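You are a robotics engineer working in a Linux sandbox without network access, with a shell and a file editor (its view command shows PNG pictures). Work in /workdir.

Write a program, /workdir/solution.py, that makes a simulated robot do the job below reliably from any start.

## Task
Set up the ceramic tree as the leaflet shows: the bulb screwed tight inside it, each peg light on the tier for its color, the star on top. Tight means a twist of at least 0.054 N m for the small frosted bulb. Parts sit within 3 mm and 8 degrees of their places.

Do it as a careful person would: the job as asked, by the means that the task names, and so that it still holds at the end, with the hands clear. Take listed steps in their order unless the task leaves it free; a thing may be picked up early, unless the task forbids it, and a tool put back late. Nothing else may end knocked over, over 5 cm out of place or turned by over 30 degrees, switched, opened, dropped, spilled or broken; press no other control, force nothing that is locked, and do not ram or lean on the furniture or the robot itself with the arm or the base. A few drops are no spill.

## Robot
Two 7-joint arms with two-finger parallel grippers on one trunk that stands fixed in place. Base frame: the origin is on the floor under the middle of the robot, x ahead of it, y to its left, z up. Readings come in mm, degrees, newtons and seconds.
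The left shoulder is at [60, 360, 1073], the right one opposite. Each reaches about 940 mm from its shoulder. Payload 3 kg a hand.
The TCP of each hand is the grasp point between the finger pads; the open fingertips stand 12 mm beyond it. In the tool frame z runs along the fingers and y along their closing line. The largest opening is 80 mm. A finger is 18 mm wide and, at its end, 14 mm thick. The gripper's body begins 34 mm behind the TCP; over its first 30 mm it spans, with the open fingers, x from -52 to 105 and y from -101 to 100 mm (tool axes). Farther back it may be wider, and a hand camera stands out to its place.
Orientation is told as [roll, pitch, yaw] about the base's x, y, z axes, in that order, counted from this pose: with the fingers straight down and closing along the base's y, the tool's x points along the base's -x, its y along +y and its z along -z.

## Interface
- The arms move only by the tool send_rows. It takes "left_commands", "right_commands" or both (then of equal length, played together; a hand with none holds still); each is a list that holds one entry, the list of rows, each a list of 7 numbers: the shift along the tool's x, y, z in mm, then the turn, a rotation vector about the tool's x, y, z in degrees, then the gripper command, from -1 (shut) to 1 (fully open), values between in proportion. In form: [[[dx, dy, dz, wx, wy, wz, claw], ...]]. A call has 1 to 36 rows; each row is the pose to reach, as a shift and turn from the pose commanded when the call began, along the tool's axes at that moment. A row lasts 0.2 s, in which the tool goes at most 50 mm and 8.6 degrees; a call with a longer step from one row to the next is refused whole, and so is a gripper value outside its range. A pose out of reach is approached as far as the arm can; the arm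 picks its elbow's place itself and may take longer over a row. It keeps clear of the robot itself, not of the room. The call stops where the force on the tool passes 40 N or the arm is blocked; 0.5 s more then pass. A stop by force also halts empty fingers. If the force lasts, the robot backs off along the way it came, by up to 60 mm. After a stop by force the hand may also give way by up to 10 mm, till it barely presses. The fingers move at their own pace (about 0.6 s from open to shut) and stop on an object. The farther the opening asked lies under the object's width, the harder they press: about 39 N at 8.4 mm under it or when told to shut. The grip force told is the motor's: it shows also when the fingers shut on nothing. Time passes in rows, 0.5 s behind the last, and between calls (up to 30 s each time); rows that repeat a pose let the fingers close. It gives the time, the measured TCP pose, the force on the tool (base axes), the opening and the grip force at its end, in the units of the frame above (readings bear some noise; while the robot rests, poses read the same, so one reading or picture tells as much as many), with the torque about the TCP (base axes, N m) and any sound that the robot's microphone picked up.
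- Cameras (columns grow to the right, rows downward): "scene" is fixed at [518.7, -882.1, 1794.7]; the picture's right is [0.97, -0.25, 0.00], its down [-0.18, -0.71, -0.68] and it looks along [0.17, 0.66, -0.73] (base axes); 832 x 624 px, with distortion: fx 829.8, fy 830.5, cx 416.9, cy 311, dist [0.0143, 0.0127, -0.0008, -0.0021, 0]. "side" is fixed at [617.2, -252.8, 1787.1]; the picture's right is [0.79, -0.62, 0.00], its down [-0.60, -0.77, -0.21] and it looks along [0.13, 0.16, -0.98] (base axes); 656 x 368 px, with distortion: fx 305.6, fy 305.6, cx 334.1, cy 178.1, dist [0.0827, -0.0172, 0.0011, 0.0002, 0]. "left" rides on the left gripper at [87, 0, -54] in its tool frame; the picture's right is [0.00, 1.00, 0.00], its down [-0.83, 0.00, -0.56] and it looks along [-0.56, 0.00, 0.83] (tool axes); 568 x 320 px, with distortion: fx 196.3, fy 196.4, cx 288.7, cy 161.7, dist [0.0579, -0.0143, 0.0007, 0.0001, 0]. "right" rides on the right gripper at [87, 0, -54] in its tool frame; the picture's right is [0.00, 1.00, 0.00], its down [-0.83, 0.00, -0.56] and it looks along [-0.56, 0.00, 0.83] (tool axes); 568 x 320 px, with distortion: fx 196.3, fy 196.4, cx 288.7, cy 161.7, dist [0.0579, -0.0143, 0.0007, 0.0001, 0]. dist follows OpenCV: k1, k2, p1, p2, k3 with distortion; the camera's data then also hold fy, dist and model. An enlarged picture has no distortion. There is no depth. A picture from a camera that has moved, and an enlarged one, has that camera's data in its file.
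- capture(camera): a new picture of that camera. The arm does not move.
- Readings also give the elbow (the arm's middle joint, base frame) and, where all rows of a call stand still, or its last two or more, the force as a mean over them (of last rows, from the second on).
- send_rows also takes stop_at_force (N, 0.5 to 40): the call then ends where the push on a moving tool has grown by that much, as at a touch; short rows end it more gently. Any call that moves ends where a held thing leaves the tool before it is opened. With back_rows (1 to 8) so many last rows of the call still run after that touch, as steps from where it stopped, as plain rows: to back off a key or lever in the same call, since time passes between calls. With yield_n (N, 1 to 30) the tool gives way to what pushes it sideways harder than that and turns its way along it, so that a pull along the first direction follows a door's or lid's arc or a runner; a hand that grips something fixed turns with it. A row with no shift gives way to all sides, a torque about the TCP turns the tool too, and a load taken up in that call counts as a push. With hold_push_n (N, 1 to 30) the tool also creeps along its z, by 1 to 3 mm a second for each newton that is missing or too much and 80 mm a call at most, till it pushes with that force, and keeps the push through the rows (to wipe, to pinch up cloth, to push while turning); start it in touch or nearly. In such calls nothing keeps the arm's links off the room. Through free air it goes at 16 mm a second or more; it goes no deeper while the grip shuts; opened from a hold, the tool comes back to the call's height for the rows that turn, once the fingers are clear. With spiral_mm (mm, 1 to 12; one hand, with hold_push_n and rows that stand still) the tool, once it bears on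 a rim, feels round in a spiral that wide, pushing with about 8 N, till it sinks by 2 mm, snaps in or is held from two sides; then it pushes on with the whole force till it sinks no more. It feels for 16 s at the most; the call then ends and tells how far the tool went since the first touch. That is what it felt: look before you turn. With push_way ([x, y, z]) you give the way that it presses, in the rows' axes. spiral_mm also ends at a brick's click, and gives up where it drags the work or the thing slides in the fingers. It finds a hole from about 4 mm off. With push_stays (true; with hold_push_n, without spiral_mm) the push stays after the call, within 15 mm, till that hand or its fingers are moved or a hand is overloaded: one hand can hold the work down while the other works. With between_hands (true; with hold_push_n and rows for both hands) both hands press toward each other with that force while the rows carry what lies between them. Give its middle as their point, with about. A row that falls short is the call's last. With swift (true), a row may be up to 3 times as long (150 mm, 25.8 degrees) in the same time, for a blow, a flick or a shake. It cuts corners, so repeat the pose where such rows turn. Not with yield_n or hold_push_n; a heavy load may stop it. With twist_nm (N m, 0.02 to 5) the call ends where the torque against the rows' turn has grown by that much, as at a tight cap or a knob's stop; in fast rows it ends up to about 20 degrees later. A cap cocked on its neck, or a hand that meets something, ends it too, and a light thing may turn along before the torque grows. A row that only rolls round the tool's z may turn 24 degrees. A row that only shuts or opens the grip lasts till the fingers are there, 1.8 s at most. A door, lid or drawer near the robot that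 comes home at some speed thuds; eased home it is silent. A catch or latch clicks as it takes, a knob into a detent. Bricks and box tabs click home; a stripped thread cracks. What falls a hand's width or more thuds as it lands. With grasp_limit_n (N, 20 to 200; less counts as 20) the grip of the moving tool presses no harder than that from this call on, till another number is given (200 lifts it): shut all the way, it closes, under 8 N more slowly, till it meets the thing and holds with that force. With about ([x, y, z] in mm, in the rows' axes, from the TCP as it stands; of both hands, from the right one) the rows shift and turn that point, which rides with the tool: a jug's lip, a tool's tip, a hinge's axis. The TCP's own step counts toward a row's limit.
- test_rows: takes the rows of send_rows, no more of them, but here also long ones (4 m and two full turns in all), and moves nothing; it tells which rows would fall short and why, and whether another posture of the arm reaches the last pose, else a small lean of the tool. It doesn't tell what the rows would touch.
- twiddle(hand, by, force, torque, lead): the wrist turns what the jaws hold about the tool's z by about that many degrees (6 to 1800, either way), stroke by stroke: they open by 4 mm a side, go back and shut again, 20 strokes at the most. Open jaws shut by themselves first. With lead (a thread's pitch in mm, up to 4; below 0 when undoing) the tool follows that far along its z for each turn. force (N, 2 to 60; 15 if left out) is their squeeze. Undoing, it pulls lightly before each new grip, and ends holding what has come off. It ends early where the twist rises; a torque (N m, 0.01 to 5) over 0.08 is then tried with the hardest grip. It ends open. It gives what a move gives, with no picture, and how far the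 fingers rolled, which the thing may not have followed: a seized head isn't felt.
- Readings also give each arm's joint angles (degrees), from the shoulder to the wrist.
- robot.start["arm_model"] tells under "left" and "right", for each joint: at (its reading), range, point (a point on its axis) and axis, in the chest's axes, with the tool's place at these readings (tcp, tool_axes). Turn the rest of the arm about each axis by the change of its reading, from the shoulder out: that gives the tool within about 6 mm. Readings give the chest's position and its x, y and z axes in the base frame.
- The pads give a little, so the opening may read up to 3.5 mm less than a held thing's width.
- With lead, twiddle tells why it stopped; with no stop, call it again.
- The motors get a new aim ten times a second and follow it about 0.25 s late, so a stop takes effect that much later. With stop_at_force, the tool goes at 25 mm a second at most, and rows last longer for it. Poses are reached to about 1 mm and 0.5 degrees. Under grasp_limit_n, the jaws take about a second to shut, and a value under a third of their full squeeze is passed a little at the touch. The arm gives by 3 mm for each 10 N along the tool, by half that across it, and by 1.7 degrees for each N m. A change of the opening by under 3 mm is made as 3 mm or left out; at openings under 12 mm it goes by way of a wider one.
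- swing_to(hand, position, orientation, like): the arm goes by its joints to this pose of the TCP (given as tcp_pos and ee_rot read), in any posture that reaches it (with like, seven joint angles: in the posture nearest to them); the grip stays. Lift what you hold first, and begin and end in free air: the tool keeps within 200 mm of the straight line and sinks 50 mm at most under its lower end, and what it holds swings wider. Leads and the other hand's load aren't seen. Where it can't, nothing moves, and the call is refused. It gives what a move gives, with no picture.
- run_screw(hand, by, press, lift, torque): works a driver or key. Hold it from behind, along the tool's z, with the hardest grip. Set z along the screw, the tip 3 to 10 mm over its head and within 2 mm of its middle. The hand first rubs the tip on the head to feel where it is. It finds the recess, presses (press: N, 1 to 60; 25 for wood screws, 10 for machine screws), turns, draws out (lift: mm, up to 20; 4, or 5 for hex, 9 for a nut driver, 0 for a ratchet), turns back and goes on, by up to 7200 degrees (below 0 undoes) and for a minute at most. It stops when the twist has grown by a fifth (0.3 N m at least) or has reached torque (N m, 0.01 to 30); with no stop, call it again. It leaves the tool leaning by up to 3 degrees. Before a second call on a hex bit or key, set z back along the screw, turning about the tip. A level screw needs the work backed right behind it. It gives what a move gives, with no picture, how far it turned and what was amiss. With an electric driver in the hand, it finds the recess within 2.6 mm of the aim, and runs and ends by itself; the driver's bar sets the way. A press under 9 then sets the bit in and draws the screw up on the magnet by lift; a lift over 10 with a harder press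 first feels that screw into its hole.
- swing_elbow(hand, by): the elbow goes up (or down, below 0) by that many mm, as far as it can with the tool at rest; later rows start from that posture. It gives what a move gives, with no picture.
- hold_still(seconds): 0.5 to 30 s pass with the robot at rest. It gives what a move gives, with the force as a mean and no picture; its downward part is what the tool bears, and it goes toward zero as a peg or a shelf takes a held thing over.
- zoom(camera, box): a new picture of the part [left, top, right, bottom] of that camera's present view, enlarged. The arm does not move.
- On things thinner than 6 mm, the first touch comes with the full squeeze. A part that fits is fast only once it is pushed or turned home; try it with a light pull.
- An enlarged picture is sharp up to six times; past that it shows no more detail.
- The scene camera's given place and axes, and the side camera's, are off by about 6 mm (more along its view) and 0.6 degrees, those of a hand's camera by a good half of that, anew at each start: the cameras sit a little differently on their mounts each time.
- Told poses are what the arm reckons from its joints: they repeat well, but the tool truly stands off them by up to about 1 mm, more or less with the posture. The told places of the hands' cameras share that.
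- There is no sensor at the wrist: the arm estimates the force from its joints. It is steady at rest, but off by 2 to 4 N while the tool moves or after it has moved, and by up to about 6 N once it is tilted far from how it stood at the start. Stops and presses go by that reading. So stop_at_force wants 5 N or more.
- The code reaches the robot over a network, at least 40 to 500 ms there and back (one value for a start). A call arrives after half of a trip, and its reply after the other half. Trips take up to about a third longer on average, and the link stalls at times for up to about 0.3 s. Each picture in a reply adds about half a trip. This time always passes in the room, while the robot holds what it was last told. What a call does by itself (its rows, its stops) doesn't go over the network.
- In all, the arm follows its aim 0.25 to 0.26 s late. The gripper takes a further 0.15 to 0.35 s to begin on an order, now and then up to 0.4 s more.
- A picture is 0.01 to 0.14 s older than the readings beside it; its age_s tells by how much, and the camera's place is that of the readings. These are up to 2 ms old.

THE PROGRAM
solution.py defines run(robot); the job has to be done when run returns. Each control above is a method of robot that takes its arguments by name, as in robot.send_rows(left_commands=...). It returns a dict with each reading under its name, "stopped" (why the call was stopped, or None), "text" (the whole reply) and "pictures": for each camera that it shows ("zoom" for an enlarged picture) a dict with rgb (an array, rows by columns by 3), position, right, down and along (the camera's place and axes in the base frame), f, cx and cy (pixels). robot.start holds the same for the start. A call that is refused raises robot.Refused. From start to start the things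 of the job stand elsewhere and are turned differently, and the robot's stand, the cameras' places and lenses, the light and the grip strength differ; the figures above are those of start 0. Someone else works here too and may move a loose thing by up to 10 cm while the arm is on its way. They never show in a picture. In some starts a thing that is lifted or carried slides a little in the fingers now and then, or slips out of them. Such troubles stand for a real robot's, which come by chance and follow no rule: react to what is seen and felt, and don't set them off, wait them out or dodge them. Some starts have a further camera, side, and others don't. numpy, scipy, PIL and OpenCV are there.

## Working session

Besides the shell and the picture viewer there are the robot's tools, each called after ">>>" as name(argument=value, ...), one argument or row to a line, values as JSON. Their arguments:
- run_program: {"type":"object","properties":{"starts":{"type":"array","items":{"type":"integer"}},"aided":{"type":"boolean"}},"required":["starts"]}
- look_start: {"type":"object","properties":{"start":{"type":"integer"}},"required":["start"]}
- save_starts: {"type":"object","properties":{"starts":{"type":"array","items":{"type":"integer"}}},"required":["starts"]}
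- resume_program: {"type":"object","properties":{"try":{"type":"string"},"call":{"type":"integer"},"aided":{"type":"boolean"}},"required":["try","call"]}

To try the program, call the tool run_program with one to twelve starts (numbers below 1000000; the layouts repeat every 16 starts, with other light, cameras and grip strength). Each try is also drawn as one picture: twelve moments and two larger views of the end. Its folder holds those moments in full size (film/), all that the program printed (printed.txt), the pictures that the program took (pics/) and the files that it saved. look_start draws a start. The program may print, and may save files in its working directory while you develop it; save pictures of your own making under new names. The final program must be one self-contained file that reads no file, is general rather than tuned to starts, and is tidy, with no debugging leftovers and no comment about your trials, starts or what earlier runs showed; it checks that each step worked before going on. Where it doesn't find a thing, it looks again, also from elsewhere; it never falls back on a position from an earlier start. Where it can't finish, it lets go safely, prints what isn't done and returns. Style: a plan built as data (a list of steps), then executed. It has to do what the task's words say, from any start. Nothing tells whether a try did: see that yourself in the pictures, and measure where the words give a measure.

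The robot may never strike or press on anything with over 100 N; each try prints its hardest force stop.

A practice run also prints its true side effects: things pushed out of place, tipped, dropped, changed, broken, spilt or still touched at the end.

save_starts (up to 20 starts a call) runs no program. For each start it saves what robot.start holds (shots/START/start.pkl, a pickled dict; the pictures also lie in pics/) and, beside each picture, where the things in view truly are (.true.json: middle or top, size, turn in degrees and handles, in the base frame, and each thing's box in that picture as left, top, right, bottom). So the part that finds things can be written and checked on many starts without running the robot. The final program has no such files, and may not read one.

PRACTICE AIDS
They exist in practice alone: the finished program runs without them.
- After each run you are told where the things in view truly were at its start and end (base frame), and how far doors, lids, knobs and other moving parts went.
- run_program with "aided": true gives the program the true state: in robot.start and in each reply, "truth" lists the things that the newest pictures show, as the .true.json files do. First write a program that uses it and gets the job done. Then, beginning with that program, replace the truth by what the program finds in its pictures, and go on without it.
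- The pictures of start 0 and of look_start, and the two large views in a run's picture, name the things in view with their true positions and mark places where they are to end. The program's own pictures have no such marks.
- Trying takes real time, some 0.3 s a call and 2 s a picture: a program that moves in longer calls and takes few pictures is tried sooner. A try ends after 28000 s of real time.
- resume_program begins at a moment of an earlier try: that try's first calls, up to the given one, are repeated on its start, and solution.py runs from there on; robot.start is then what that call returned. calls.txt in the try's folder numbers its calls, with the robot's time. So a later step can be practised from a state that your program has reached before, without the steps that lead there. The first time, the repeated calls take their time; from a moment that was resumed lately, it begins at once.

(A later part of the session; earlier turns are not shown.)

```bash
cd /workdir; head -300 src/g_job*
```

```text
# ------------------------------------------------------------------------------------------------ the job

# Where the left hand takes its overviews, as (x, y, z, pitch, yaw) from under its shoulder; the right one mirrors them.
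# Each further round is gone through only if the rounds before it did not show all parts.
OVERVIEWS = [
    [(540, -30, 27, 0, 0), (540, -250, 27, 0, 0), (670, -160, 7, 12, 0)],
    [(640, 80, 27, 0, -50), (660, -300, 17, -12, -35), (480, -140, 27, 8, 0)],
]
MOST_ACTS = 250
MOST_TROUBLES = 10      # in a row, with no part gained


class Job:
    def __init__(self, robot):
        self.hands = [Hand(robot, name) for name in ("left", "right")]
        self.scene = Scene(self.hands)
        self.site = None
        self.calibrated = self.surveyed = self.tight = self.inspected = False

    # .......................................................................................... getting about

    def travel(self, hand, tool):
        load = load_balls(hand.load.kind, hand.grasp) if hand.load else None
        if self.scene.ground is None:
            stops = [tool]
        else:
            stops = self.scene.space(hand.load).route(hand, hand.grip, hand.tool, tool, load)
        if stops is None:
            raise Trouble("there is no free way")
        hand.way_out = []
        hand.move(*stops, speed=HANDLING[hand.load.kind].speed if hand.load else 45)

    def go_home(self, hand):
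        if not hand.at_home():
            self.travel(hand, hand.home)
            hand.ease_posture()

    def make_way_for(self, hand):
        for other in self.hands:
            if other is not hand:
                self.go_home(other)

    # .......................................................................................... seeing

    def calibrate(self):
        """Raises both hands over everything and finds how their cameras sit."""
        for hand in self.hands:
            hand.opening = 50
            hand.move(shifted(hand.tool, max(hand.home[2, 3] - hand.tool[2, 3], 0) * UP), hand.home)
            hand.ease_posture()
        for hand in self.hands:
            for tool in self.overviews(hand, OVERVIEWS[0] + OVERVIEWS[1]):
                hand.move(tool)
                if hand.calibrate():
                    break
            self.go_home(hand)
        self.calibrated = True

    @staticmethod
    def overviews(hand, places):
        return [tool_frame(hand.shoulder + [x, y * hand.side, z], (0, pitch, yaw * hand.side))
                for x, y, z, pitch, yaw in places]

    def survey(self):
        """Finds all parts anew, and looks from more places while one is missing; the socket may hide the bulb."""
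        views = []
        for places in OVERVIEWS:
            for hand in self.hands:
                self.make_way_for(hand)
                for tool in self.overviews(hand, places):
                    self.travel(hand, tool)
                    views.append(hand.zoom(WIDE_BOX))
            if self.identify(views):
                break
        if self.scene.ground is None:
            raise Trouble("the stand and the tree are not in sight")
        if not any(part.kind == "bulb" for part in self.scene.parts):
            stand = self.scene.one("stand")
            self.scene.parts.append(Part("bulb", stand.pose @ frame(BULB_LOOSE * UP), stand))
        self.surveyed = True

    def identify(self, views):
        """Brings the scene up to date with the overviews, and tells whether they show all parts."""
        scene = self.scene
        stand = search_stand(views, np.arange(600, 900, 3) if scene.ground is None else scene.ground.height + np.arange(-3, 13, 3))
        if stand is None and scene.ground is None:
            return False
        table = stand.pose[2, 3] if scene.ground is None else scene.ground.height
        tree = search_tree(views, table + np.array([0, BOARD_LOW, TREE_SEAT]), [stand] if stand else [])
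        if tree is None:
            return False
        self.renew(stand, tree, table)
        for kind, count in COUNTS.items():
            missing = count - sum(part.kind == kind for part in scene.parts)
            scene.parts += search(kind, missing, views, scene.parts, table, (-6, 230 if scene.ground else 28))
        if scene.ground is None:
            lows = [part.lowest() for part in scene.parts if abs(part.lowest() - table) < 7]
            scene.ground = Ground(views, scene.parts, (table + np.median(lows)) / 2)
        scene.ground.follow_boards(views, scene.parts)
        scene.level(scene.ground.height)
        for part in scene.loose(*COUNTS):
            scene.note_if_seated(part)
        return len(scene.parts) == 2 + sum(COUNTS.values())

    def renew(self, stand, tree, table):
        """Takes over newly found poses of the stand and the tree, with all that is set into them, and forgets the rest."""
        scene = self.scene
        scene.parts = [part for part in scene.parts if part.base or part.kind not in COUNTS] or [stand, tree]
        old_stand, old_tree = scene.one("stand"), scene.one("tree")
        if scene.riders(old_tree) and abs(wrapped(yaw_of(tree.pose) - yaw_of(old_tree.pose))) > 90:
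            tree.pose = tree.pose @ frame(yaw=180)
        old_tree.base = old_stand if abs(tree.pose[2, 3] - table - TREE_SEAT) < 4.5 else None
        if old_tree.base:
            scene.set_pose(old_stand, shifted(old_stand.pose, (place_of(tree.pose) - place_of(old_stand.pose)) * [1, 1, 0]))
        elif stand:
            scene.set_pose(old_stand, stand.pose)
        scene.set_pose(old_tree, tree.pose)

    def locate(self, part, views, reach, play=2.0):
        """Corrects a part's pose from close views, and searches round it if they don't show it there."""
        parts, table = self.scene.parts, self.scene.ground.height
        pose, agreed = fit_resting(views, part, parts, table, play, reach)
        if agreed < 0.65 and (part.base is None or part.kind in BIG_PARTS):
            found = search_near(views, part, parts, table)
            other, more = fit_resting(views, part, parts, table, 2.0, 3.0, found) if found else (pose, 0)
            if more > agreed + 0.15:
                pose, agreed = other, more
        if agreed < 0.5:
            raise Trouble(f"the {part.kind} part is not where it was")
        self.scene.set_pose(part, pose)

    def check_load(self, hand, view):
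        """Corrects how the held part lies in the fingers."""
        part = Part(hand.load.kind, view.tool @ hand.grasp)
        firm = (0.7, 0.5, 0.7, 0.5, 0.5, 1) if part.kind in BIG_PARTS else (1, 0.3, 1, 1, 1, 1)
        guesses = [Guess(part.pose, firm, 3.0), Guess(part.pose, (4, 0.5, 4, 2, 8, 2), 8.0, 0.12)]
        pose, agreed = fit_part([view], part, guesses, self.scene.riders(hand.load), held=True)
        if agreed < 0.45:
            raise Trouble(f"the {part.kind} part has slid in the fingers")
        hand.grasp = inv(view.tool) @ pose

    @staticmethod
    def look_at(hand, part, margin):
        pose = hand.tool @ hand.grasp if part is hand.load else part.pose
        return hand.look(carry(pose, part.shape.balls[:, :3]), margin)

    @staticmethod
    def look_at_seat(hand, seat):
        """A picture of the held part and of what lies round its seat."""
        held = Part(hand.load.kind, hand.tool @ hand.grasp)
        return hand.look(np.vstack([carry(seat, ring(25, STEM, 6)), *held.hulls()]), 6)

    def look_round(self, part):
        """Close views of a small part from two sides."""
        views = []
        for hand, tool in self.scene.vantages(part):
            self.make_way_for(hand)
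            self.travel(hand, tool)
            views.append(self.look_at(hand, part, 20))
        return views

    def unexamined(self):
        return [part for part in self.scene.loose(*COUNTS) if not (part.upright or part.examined)]

    def examine(self):
        """Finds out just how one of the lying parts lies."""
        part = self.unexamined()[0]
        views = self.look_round(part)
        if views:
            self.locate(part, views, 5.0, 3.0)
        part.examined = True

    def peek(self, hand, part, tools):
        """Corrects a part's pose from the first of these tool poses at which there is room."""
        costs = self.scene.space().cost(hand, hand.grip, np.array(tools), [(0, 0)])
        self.travel(hand, tools[np.argmax(costs < costs.min() + 0.3)])
        self.locate(part, [self.look_at(hand, part, 8)], 5.0)

    # .......................................................................................... handling

    def reach_for(self, move):
        """Brings the open fingers round a part, looking twice on the way; gives up if the part is not as planned."""
        hand, part, planned, views = move.hand, move.part, move.take, []
        mark = part.base if part.kind == "bulb" and part.base else part
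        hand.grip, hand.opening = move.grip, move.grip.opening
        self.travel(hand, backed(planned, LOOKS[0]))
        for back, reach, speed in ((LOOKS[1], 5.0, 25), (0, 2.5, 10)):
            views.append(self.look_at(hand, mark, 8))
            self.locate(mark, views, reach)
            if max(apart(move.take, planned)) > 8:
                return False
            hand.move(backed(move.take, back), speed=speed, exact=not back)
        return True

    def pick(self, move):
        """Shuts the fingers on the part that they stand round, and lifts it."""
        hand, part, grip, scene = move.hand, move.part, move.grip, self.scene
        hand.set_fingers(0, grasp_limit_n=HANDLING[part.kind].force)
        if not grip.width - 3.5 < hand.width < grip.width + 3 + abs(grip.skew) / 8:
            raise Trouble(f"the fingers missed the {part.kind} part")
        if abs(part.lowest() - scene.ground.height) < 4.4 and part.upright:
            scene.level(0.7 * scene.ground.height + 0.3 * part.lowest())
        hand.load, hand.source = part, (hand.tool, part.pose)
        hand.grasp = inv(move.spin @ grip.tool) if grip.skew else inv(hand.tool) @ part.pose
        hand.move(backed(hand.tool, rise=lift_of(move)), speed=10)

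    def bring_over(self, hand, goal, hover):
        """Carries the held part to where its goal is in sight, and sees how it lies in the fingers."""
        self.travel(hand, first_aim(goal @ inv(hand.grasp), hand.load.kind, hover))
        self.check_load(hand, self.look_at(hand, hand.load, 8))

    def hold_over(self, hand, goal, height, speed, lead_in=False, exact=False):
        """Brings the held part to this height above its goal."""
        over = backed(goal @ inv(hand.grasp), rise=height)
        if self.scene.space(hand.load).arm_gaps(hand, hand.grip, over[None])[0] < -3:
            raise Trouble(f"there is no room to set the {hand.load.kind} part down as it is held")
        way = [backed(over, *stop) for stop in LEAD_IN[::2] if lead_in and hand.load.kind not in BIG_PARTS]
        hand.move(*way[:1], over, speed=speed, exact=exact)
        if lead_in:
            hand.way_out = [over, *way]

    def set_down(self, hand, goal, hover):
        """Sets the held part on the table, or the tree on its stand."""
        self.bring_over(hand, goal, hover)
        self.hold_over(hand, goal, hover, 20, lead_in=True, exact=True)
        self.hold_over(hand, goal, -0.3, 6 if hover > 20 else 3)
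        if hand.miss(goal @ inv(hand.grasp)) > 4:
            raise Trouble(f"the {hand.load.kind} part did not go all the way down")
        self.let_go(hand, goal)

    def insert(self, hand, base, seat):
        """Aims the held part at its hole by sight, feels its way in, and lets it go; `seat` is in the base's frame."""
        hover, probe, drop = HANDLING[hand.load.kind].heights
        self.bring_over(hand, base.pose @ seat, hover)
        views = [self.look_at_seat(hand, base.pose @ seat)]
        self.locate(base, views, 4.0, 1.5)
        self.hold_over(hand, base.pose @ seat, hover, 20, lead_in=True)
        ahead = unit((place_of(hand.tool) - views[0].eye) * [1, 1, 0])
        for nudge in (0, -1.8, 1.8, -3.5, 3.5):
            view = self.look_at_seat(hand, base.pose @ seat)
            self.check_load(hand, view)
            self.locate(base, [*views, view], 2.5, 1.0)
            goal = shifted(base.pose @ seat, nudge * ahead)
            self.hold_over(hand, goal, hover, 10)
            self.hold_over(hand, goal, probe, 3)
            if self.height_over(hand, base, seat) < probe + 2.7:
                self.hold_over(hand, goal, drop, 3)
                self.let_go(hand, base.pose @ seat)
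                return
            self.hold_over(hand, goal, hover, 5)
            views = []
        raise Trouble(f"the {hand.load.kind} part does not go into its hole")

    def height_over(self, hand, base, seat):
        """How far the held part is above its seat, though it may have slid and the base given way under it."""
        view = self.look_at_seat(hand, base.pose @ seat)
        held, base_pose = Part(hand.load.kind, view.tool @ hand.grasp), base.pose
        pose, _ = fit_part([view], held, [Guess(held.pose, (1, 0.3, 1, 1, 1, 1), 4.0)], held=True, sunk=True)
        if base.kind == "tree":
            base_pose, _ = fit_part([view], base, [Guess(base.pose, (1.5, 1.5, 1.5, 3, 3, 1), 4.0)], self.scene.parts)
        return (inv(base_pose @ seat) @ pose)[2, 3]

    def let_go(self, hand, pose):
        self.scene.set_pose(hand.load, pose)
        hand.load.examined, hand.load, hand.way_out = False, None, []
        hand.set_fingers(hand.grip.opening)
        hand.move(backed(hand.tool, RETREAT), speed=20)

    def sits_well(self, views, part):
        """Whether the pictures show a part in its seat."""
        lean = 0.6 if part.kind in BIG_PARTS else 3
        guess = Guess(part.pose, (1, 1, 2, lean, lean, 2), 3.0)
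        pose, agreed = fit_part(views, part, [guess], self.scene.parts, sunk=True)
        error = inv(part.pose) @ pose
        return agreed > 0.5 and norm(place_of(error)) < 4.5 and error[2, 3] < 2.7 and tilt_of(error) < 7

    def confirm(self, part):
        """Takes a closer look at a part that does not seem to be in its seat."""
        views = [] if part.kind in BIG_PARTS else self.look_round(part)
        if not (views and self.sits_well(views, part)):
            part.base = None
            raise Trouble(f"the {part.kind} part is not in its seat")

    def choose(self, moves):
        """The first of the moves that has a free way and that the arm can follow."""
        for move in moves[:8]:
            self.make_way_for(move.hand)
            way = self.scene.way(move)
            if way and move.hand.can_follow(way):
                return move
        return None

    def transfer(self, moves):
        """Carries out the best of the moves, and tells whether there was one."""
        move = self.choose(moves)
        if move is None:
            return False
        hand, part = move.hand, move.part
```

```bash
cd /workdir; tail -n +301 src/g_job*; cat dbg.py
```

```text
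        if part.kind == "tree" and part.base is None:
            seat = inv(move.base.pose) @ move.goal
            self.peek(hand, move.base, [backed(move.give, rise=rise) for rise in range(-100, 61, 40)])
            move.goal = frame(place_of(move.base.pose @ seat), yaw=yaw_of(move.goal))
        level = self.scene.ground.height
        with hand.minding(move.take):
            if not self.reach_for(move):
                return True
            self.pick(move)
        with hand.minding(move.give):
            self.place(move, self.scene.ground.height - level)
        return True

    def place(self, move, rise):
        """Sets the held part down and sees how it rests; the table is `rise` higher than the plan took it to be."""
        hand, part, base, goal = move.hand, move.part, move.base, move.goal @ inv(move.spin)
        if part.base and part.kind == "tree":
            self.set_down(hand, frame(place_of(part.pose), yaw=yaw_of(goal)), move.hover)
        elif base is None or part.kind == "tree":
            self.set_down(hand, shifted(goal, rise * UP), move.hover)
        else:
            self.insert(hand, base, inv(shifted(base.pose, -rise * UP)) @ goal)
        part.base = base
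        view = self.look_at(hand, part, 12 if base else 20)
        if base and not self.sits_well([view], part):
            self.confirm(part)
        if base is None or part.kind == "tree":
            self.locate(part, [view], 3.0)

    def park(self, part, avoid=()):
        return self.transfer(self.scene.parking_moves(part, self.site, avoid))

    def unblock(self, part, places, possible):
        """Parks a small part that keeps something from being possible, and tells whether it did."""
        small = [other for other in self.scene.loose("bulb", *PEG_COLOURS) if other is not part]
        small.sort(key=lambda other: min(norm(other.middle - place) for place in places))
        for count in range(1, min(len(small), 6) + 1):
            with self.scene.supposing(without=small[:count]):
                if not possible():
                    continue
            return any(self.park(other, places) for other in reversed(small[:count]))
        return False

    def recover(self):
        """Puts down what is held, frees the hands and has the table surveyed again."""
        self.surveyed = self.inspected = False
        for hand in self.hands:
            if hand.load and hand.width > 3:
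                self.put_back(hand)
            hand.load = None
            if not hand.at_home():
                with suppress(Trouble):
                    hand.set_fingers(max(hand.opening, hand.grip.opening))
                    if hand.tool[2, 3] < hand.home[2, 3] - 60:
                        hand.move(backed(hand.tool, 35), speed=15)

    def put_back(self, hand):
        """Sets the held part down where it came from, or else at a free spot near there."""
        with suppress(Trouble):
            hand.move(*hand.way_out or [hand.tool], speed=6)
        for tool in self.scene.resting_places(hand):
            with suppress(Trouble):
                above = backed(tool, rise=5 if hand.load.base else HANDLING[hand.load.kind].lift)
                if hand.miss(above) > 25:
                    self.travel(hand, above)
                hand.move(above, tool, speed=6)
                return

    # .......................................................................................... the steps

    def at_site(self):
        if self.site is None or self.mounted("tree"):
            return self.mounted("tree")
        return norm((self.site - place_of(self.scene.one("stand").pose))[:2]) < 15

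    def mounted(self, kind):
        return sum(part.kind == kind and part.base is not None for part in self.scene.parts) == COUNTS.get(kind, 1)

    def bring_stand(self):
        """Clears a site within reach of both arms and sets the stand there."""
        scene, stand = self.scene, self.scene.one("stand")
        if self.site is None:
            self.site = scene.choose_site()
            return
        self.site[2] = scene.ground.height
        goals = frame(self.site) @ SPINS
        under = [part for part in scene.loose("bulb", *PEG_COLOURS)
                 if cdist(part.balls()[:, :2], self.site[None, :2]).min() < 80]
        if under:
            self.clear(under)
        elif not (any(self.park(part) for part in self.stranded()) or self.transfer(scene.moves(stand, goals))
                  or self.unblock(stand, [stand.middle, self.site], lambda: scene.moves(stand, goals))):
            self.site = None
            raise Trouble("the stand can't be moved")

    def stranded(self):
        """The pegs that could not be picked up any more once the tree stands at the site."""
        scene, pegs, stranded = self.scene, self.scene.loose(*PEG_COLOURS), []
        with scene.finished(self.site):
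            for peg in pegs:
                with scene.supposing(without=[other for other in pegs if other is not peg]):
                    if not scene.ready(peg):
                        stranded.append(peg)
        return stranded

    def clear(self, parts):
        """Parks one of these parts, or else one that is in their way."""
        scene = self.scene
        if not (any(self.park(part) for part in parts) or any(
                self.unblock(part, [part.middle], lambda: any(scene.holds(part, direct=False))) for part in parts)):
            raise Trouble(f"the {parts[0].kind} part can't be picked up")

    def mount(self, kind):
        """Sets one more part of this kind into its seat, or makes that possible; tight moves come last."""
        scene = self.scene
        base, _ = scene.seats(kind)
        parts = sorted(scene.loose(kind), key=lambda part: norm(part.middle - base.middle))
        if not parts:
            raise Trouble(f"no loose {kind} part is in sight")
        for limit in (TIGHT, np.inf):
            if any(self.transfer(scene.seat_moves(part, limit)) for part in parts):
                return
            turned = scene.best_turn(parts, limit) if base.kind == "tree" else None
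            if turned is not None and self.transfer(scene.moves(base, turned[None], base.base)):
                return
        if not any(self.unblock(part, [part.middle, base.middle], lambda: scene.seat_moves(part)) for part in parts):
            self.clear(parts)

    def mount_tree(self):
        if not any(self.park(part) for part in self.stranded()):
            self.mount("tree")

    def screw_bulb(self):
        """Runs the bulb in, then tightens it with a push that keeps the stand from turning along."""
        stand, bulb = self.scene.one("stand"), self.scene.one("bulb")
        moves = self.scene.screw_moves()
        if not moves:
            raise Trouble("there is no room to turn the bulb")
        hand = moves[0].hand
        self.make_way_for(hand)
        with hand.minding(moves[0].take):
            if not self.reach_for(moves[0]):
                return
            start, excess = moves[0].take, bulb.pose[2, 3] - stand.pose[2, 3] - BULB_HOME
            left = min(excess + 1.5, BULB_LOOSE - BULB_HOME) / BULB_LEAD * 360
            for _ in range(3):
                if left > 100:
                    reply = hand.call("twiddle", hand=hand.name, by=float(left), force=12, lead=BULB_LEAD)
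                    left -= abs(reply["fingers rolled"])
                    hand.move(shifted(start, (place_of(hand.tool) - place_of(start)) * UP), exact=True)
            tight = any(self.tighten(hand, backed(start, -excess)) > 1.3 * BULB_TWIST for _ in range(6))
            self.scene.set_pose(bulb, stand.pose @ frame(BULB_HOME * UP))
            hand.move(backed(hand.tool, LOOKS[0]), speed=25)
            self.locate(stand, [self.look_at(hand, stand, 15)], 4.0)
            if self.bulb_excess() > 3 or not tight:
                raise Trouble("the bulb is not tight yet")
        self.tight = True

    def bulb_excess(self):
        """How far the bulb stands out of the socket, as seen from the side."""
        stand, bulb = self.scene.one("stand"), self.scene.one("bulb")
        guesses = [Guess(shifted(bulb.pose, rise * UP), (1.5, 1.5, 2, 0, 0, 0), 3.0) for rise in (0, 4, 8)]
        pose, agreed = fit_part(self.look_round(bulb), bulb, guesses, self.scene.parts, sunk=True)
        if agreed < 0.4:
            bulb.base = None
            raise Trouble("the bulb is not in the socket")
        bulb.pose = frame([*place_of(stand.pose)[:2], pose[2, 3]])
        return pose[2, 3] - self.scene.ground.height - BULB_HOME

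    @staticmethod
    def tighten(hand, start):
        """Turns the bulb on, at most till the lightly shut fingers slip, and gives the twist that they had on it."""
        hand.move(start, exact=True)
        hand.set_fingers(0, grasp_limit_n=22)
        hand.send([[0, 0, 0, 0, 0, turn, -1] for turn in range(5, 121, 5)], hold_push_n=7)
        twist = hand.reading("ft_torque")[2]
        hand.set_fingers(SCREW_GRIP.opening)
        return twist - hand.reading("ft_torque")[2]

    def inspect(self):
        """Looks the finished tree over from both sides."""
        scene, views = self.scene, []
        tree = scene.one("tree")
        for hand in self.hands:
            self.make_way_for(hand)
            for x, y, yaw in ((-60, 0, 0), (0, 90, -70)):
                tool = tool_frame(place_of(tree.pose) + [x, y * hand.side, 320], (0, 0, yaw * hand.side))
                if np.isfinite(hand.strain(tool)):
                    self.travel(hand, tool)
                    views.append(hand.look(np.vstack(hulls_of([tree, *scene.riders(tree)])), 10))
        doubtful = []
        for view in views:
            self.locate(tree, [view], 5.0)
            doubtful.append({part for part in scene.riders(tree) if not self.sits_well([view], part)})
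        for part in set.intersection(*doubtful) if doubtful else ():
            self.confirm(part)
        self.inspected = True

    def hands_clear(self):
        return all(hand.at_home() for hand in self.hands)

    def clear_hands(self):
        for hand in self.hands:
            self.go_home(hand)

    def progress(self):
        return self.tight + sum(part.base is not None for part in self.scene.parts)


@dataclass
class Step:
    name: str
    done: callable
    act: callable


def plan_for(job):
    """The steps in the leaflet's order.  Each act does one piece of its step, and the first step not done comes next."""
    def mounting(name, kind):
        return Step(name, lambda: job.mounted(kind), lambda: job.mount(kind))

    return [
        Step("calibrate the hand cameras", lambda: job.calibrated, job.calibrate),
        Step("find the parts", lambda: job.surveyed, job.survey),
        Step("look closely at the parts that lie", lambda: not job.unexamined(), job.examine),
        Step("set the stand within reach", job.at_site, job.bring_stand),
        mounting("set the bulb into the socket", "bulb"),
        Step("screw the bulb tight", lambda: job.tight, job.screw_bulb),
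        Step("set the tree on the stand", lambda: job.mounted("tree"), job.mount_tree),
        *[mounting(f"set the {colour} pegs into their tier", colour) for colour in PEG_COLOURS],
        mounting("set the star on top", "star"),
        Step("look the tree over", lambda: job.inspected, job.inspect),
        Step("take the hands away", job.hands_clear, job.clear_hands),
    ]


def run(robot):
    job = Job(robot)
    plan, progress, troubles = plan_for(job), 0, 0
    for _ in range(MOST_ACTS):
        step = next((step for step in plan if not step.done()), None)
        if step is None or troubles > MOST_TROUBLES:
            break
        try:
            step.act()
        except Trouble as trouble:
            print(f"Could not {step.name}: {trouble}.")
            troubles += 1
            job.recover()
        if job.progress() > progress:
            progress, troubles = job.progress(), 0
    with suppress(Trouble):
        job.clear_hands()
    left = [step.name for step in plan if not step.done()]
    print(f"Not done: {'; '.join(left)}." if left else "The tree is set up.")


# ======== debugging harness
import pickle, time, traceback
np.set_printoptions(precision=1, suppress=True, linewidth=200)
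_F = open("dbg.txt", "w"); _V = []; _S = dict(calls=0, truth=[], job=None, t0=time.time(), clock=0)
def _p(*a):
    print(f"[{_S['calls']:4d} {_S['clock']:6.1f}]", *a, file=_F); _F.flush()
def _kind(n):
    k = [c for c in ('red', 'yellow', 'blue', 'stand', 'star', 'bulb') if c in n]; return k[0] if k else 'tree'
_H = {'stand': 24, 'tree': 98.5, 'star': 29.5, 'bulb': 26.5}
def _err(kind, pose):
    c = carry(pose, _H.get(kind, 19.5) * UP)
    T = [t for t in _S['truth'] if _kind(t['name']) == kind]
    if not T: return ''
    t = min(T, key=lambda t: norm(c - t['centre']))
    return f"ERR {c - t['centre']} tilt {tilt_of(pose):.1f}/{t['tilt']}" + (f" yaw {yaw_of(pose):.1f}/{t['yaw']}" if kind in ('tree', 'star', 'stand') else '')
_W = {}
def _watch(T):
    j = _S['job']
    for name in {t['name'] for t in T}:
        new = [np.array(t['centre'], float) for t in T if t['name'] == name]; old = _W.setdefault(name, []); n = COUNTS.get(_kind(name), 1)
        for c in new:
            if not any(norm(c - o) < 2.5 for o in old):
                gone = [k for k, o in enumerate(old) if not any(norm(o - x) < 2.5 for x in new)]
                if len(old) < n or not gone: old.append(c); continue
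                k = min(gone, key=lambda k: norm(old[k] - c)); d = min(norm(c - place_of(h.tool)) for h in j.hands)
                if not any(h.load and (h.load.kind == _kind(name) or h.load.kind in BIG_PARTS) for h in j.hands) and norm(c - old[k]) > 4: _p('  WORLD', name, old[k], '->', c, 'tcp dist %.0f' % d)
                old[k] = c
_call = Hand.call
def call(self, control, **a):
    _S['calls'] += 1
    r = _call(self, control, **a)
    _S['clock'] = r.get('clock', _S['clock'])
    if r.get('truth'): _S['truth'] = r['truth']; _watch(r['truth'])
    if control not in ('zoom', 'test_rows'):
        o = {k: v for k, v in a.items() if not k.endswith('commands')}
        _p('    ', control, self.name[0], place_of(self.tool), orientation_of(self.tool), 'w', self.width, 'F', self.reading('contact_force'), 'Tz', self.reading('ft_torque')[2], o or '', r.get('stopped') or '', [l for l in r['text'].split('\n') if 'sound' in l or 'heard' in l] or '')
    if control == 'twiddle': _p({k: v for k, v in r.items() if not k.startswith(('left', 'right', 'chest', 'text', 'truth'))})
    if control == 'test_rows' and any('short' in k for k in r): _p('   test_rows', r['text'][:300])
    return r
Hand.call = call
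_zoom = Hand.zoom
def zoom(self, box):
    v = _zoom(self, box); v.n = _S['calls']; j = _S['job']; P = j.scene.parts
    _V.append(dict(n=v.n, hand=self.name, camera=v.camera, tool=v.tool, gain=self.gain, opening=v.opening, load=v.load, truth=_S['truth'], grasp=self.grasp if self.load else None,
                   held=P.index(self.load) if self.load in P else None, parts=[(p.kind, p.pose, P.index(p.base) if p.base else None) for p in P]))
    return v
Hand.zoom = zoom
_fit = fit_part
def fit_part(views, part, *a, **k):
    pose, q = _fit(views, part, *a, **k)
    who = [f.name for f in traceback.extract_stack(limit=4)[:-1] if f.name != 'fit_resting'][-1]
    if not who.startswith('search'):
        d = inv(part.pose) @ pose
        _p('  fit', who, part.kind, [v.n for v in views], 'q %.2f' % q, 'moved', Part(part.kind, pose).middle - part.middle, 'turn', Rotation.from_matrix(pose[:3, :3] @ part.pose[:3, :3].T).as_rotvec(degrees=True), _err(part.kind, pose))
    return pose, q
_pick = Job.reach_for
def pick(self, m):
    T = m.take; G = m.goal @ m.grip.tool
    _p('MOVE', m.hand.name, m.part.kind, 'seat' if m.base else 'park', 'up' if m.part.upright else 'lying', place_of(T), orientation_of(T), '->', place_of(G), orientation_of(G), 'cost %.2f' % m.cost, 'skew', m.grip.skew, 'w', m.grip.width)
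    r = _pick(self, m)
    if not r: _p('REPLAN')
    return r
Job.reach_for = pick
_move = Hand.move
def move(self, *stops, **k):
    _move(self, *stops, **k)
    if self.miss(stops[-1]) > 1.0: _p('      miss', place_of(self.tool) - place_of(stops[-1]))
Hand.move = move
def _logged(name):
    f = getattr(Job, name)
    def g(*a):
        r = f(*a[1:]) if name == 'tighten' else f(*a); _p('  ', name.upper(), '%.3f' % r); return r
    setattr(Job, name, g)
_logged('height_over'); _logged('tighten'); _logged('bulb_excess')
_id = Job.identify
def identify(self, views):
    t = time.time(); r = _id(self, views)
    _p('IDENTIFY', r, len(self.scene.parts), 'table', self.scene.ground and self.scene.ground.height, '%.0fs' % (time.time() - t))
    g = self.scene.ground
    if g: _p('      boards', [(place_of(b.pose)[:2], round(yaw_of(b.pose)), b.half) for b in g.boards])
    if r and 'first' not in _S: _S['first'] = ([(p.kind, p.pose) for p in self.scene.parts], {**g.__dict__, 'boards': [dict(b.__dict__) for b in g.boards]})
    for p in self.scene.parts: _p('     ', p.kind, p.middle, 'tilt %.0f' % tilt_of(p.pose), 'on ' + p.base.kind if p.base else '')
    return r
Job.identify = identify
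_rec = Job.recover
def recover(self):
    _p('TROUBLE', ' | '.join(f'{f.name}:{f.lineno}' for f in traceback.extract_tb(__import__('sys').exc_info()[2])), __import__('sys').exc_info()[1]); _rec(self)
Job.recover = recover
_init = Job.__init__
def init(self, robot):
    _S['job'] = self; _init(self, robot)
Job.__init__ = init
_run = run
def run(robot):
    try: _run(robot)
    except Exception: _p(traceback.format_exc()); print(traceback.format_exc()[-900:])
    finally:
        j = _S['job']; g = j.scene.ground
        pickle.dump(dict(views=_V, ground=g and {**g.__dict__, 'boards': [b.__dict__ for b in g.boards]}, first=_S.get('first'), mounts={h.name: (h.told_mount, h.mount) for h in j.hands}), open('dbg.pkl', 'wb'))
        _p('END real %.0fs cpu %.0fs' % (time.time() - _S['t0'], time.process_time()))
```

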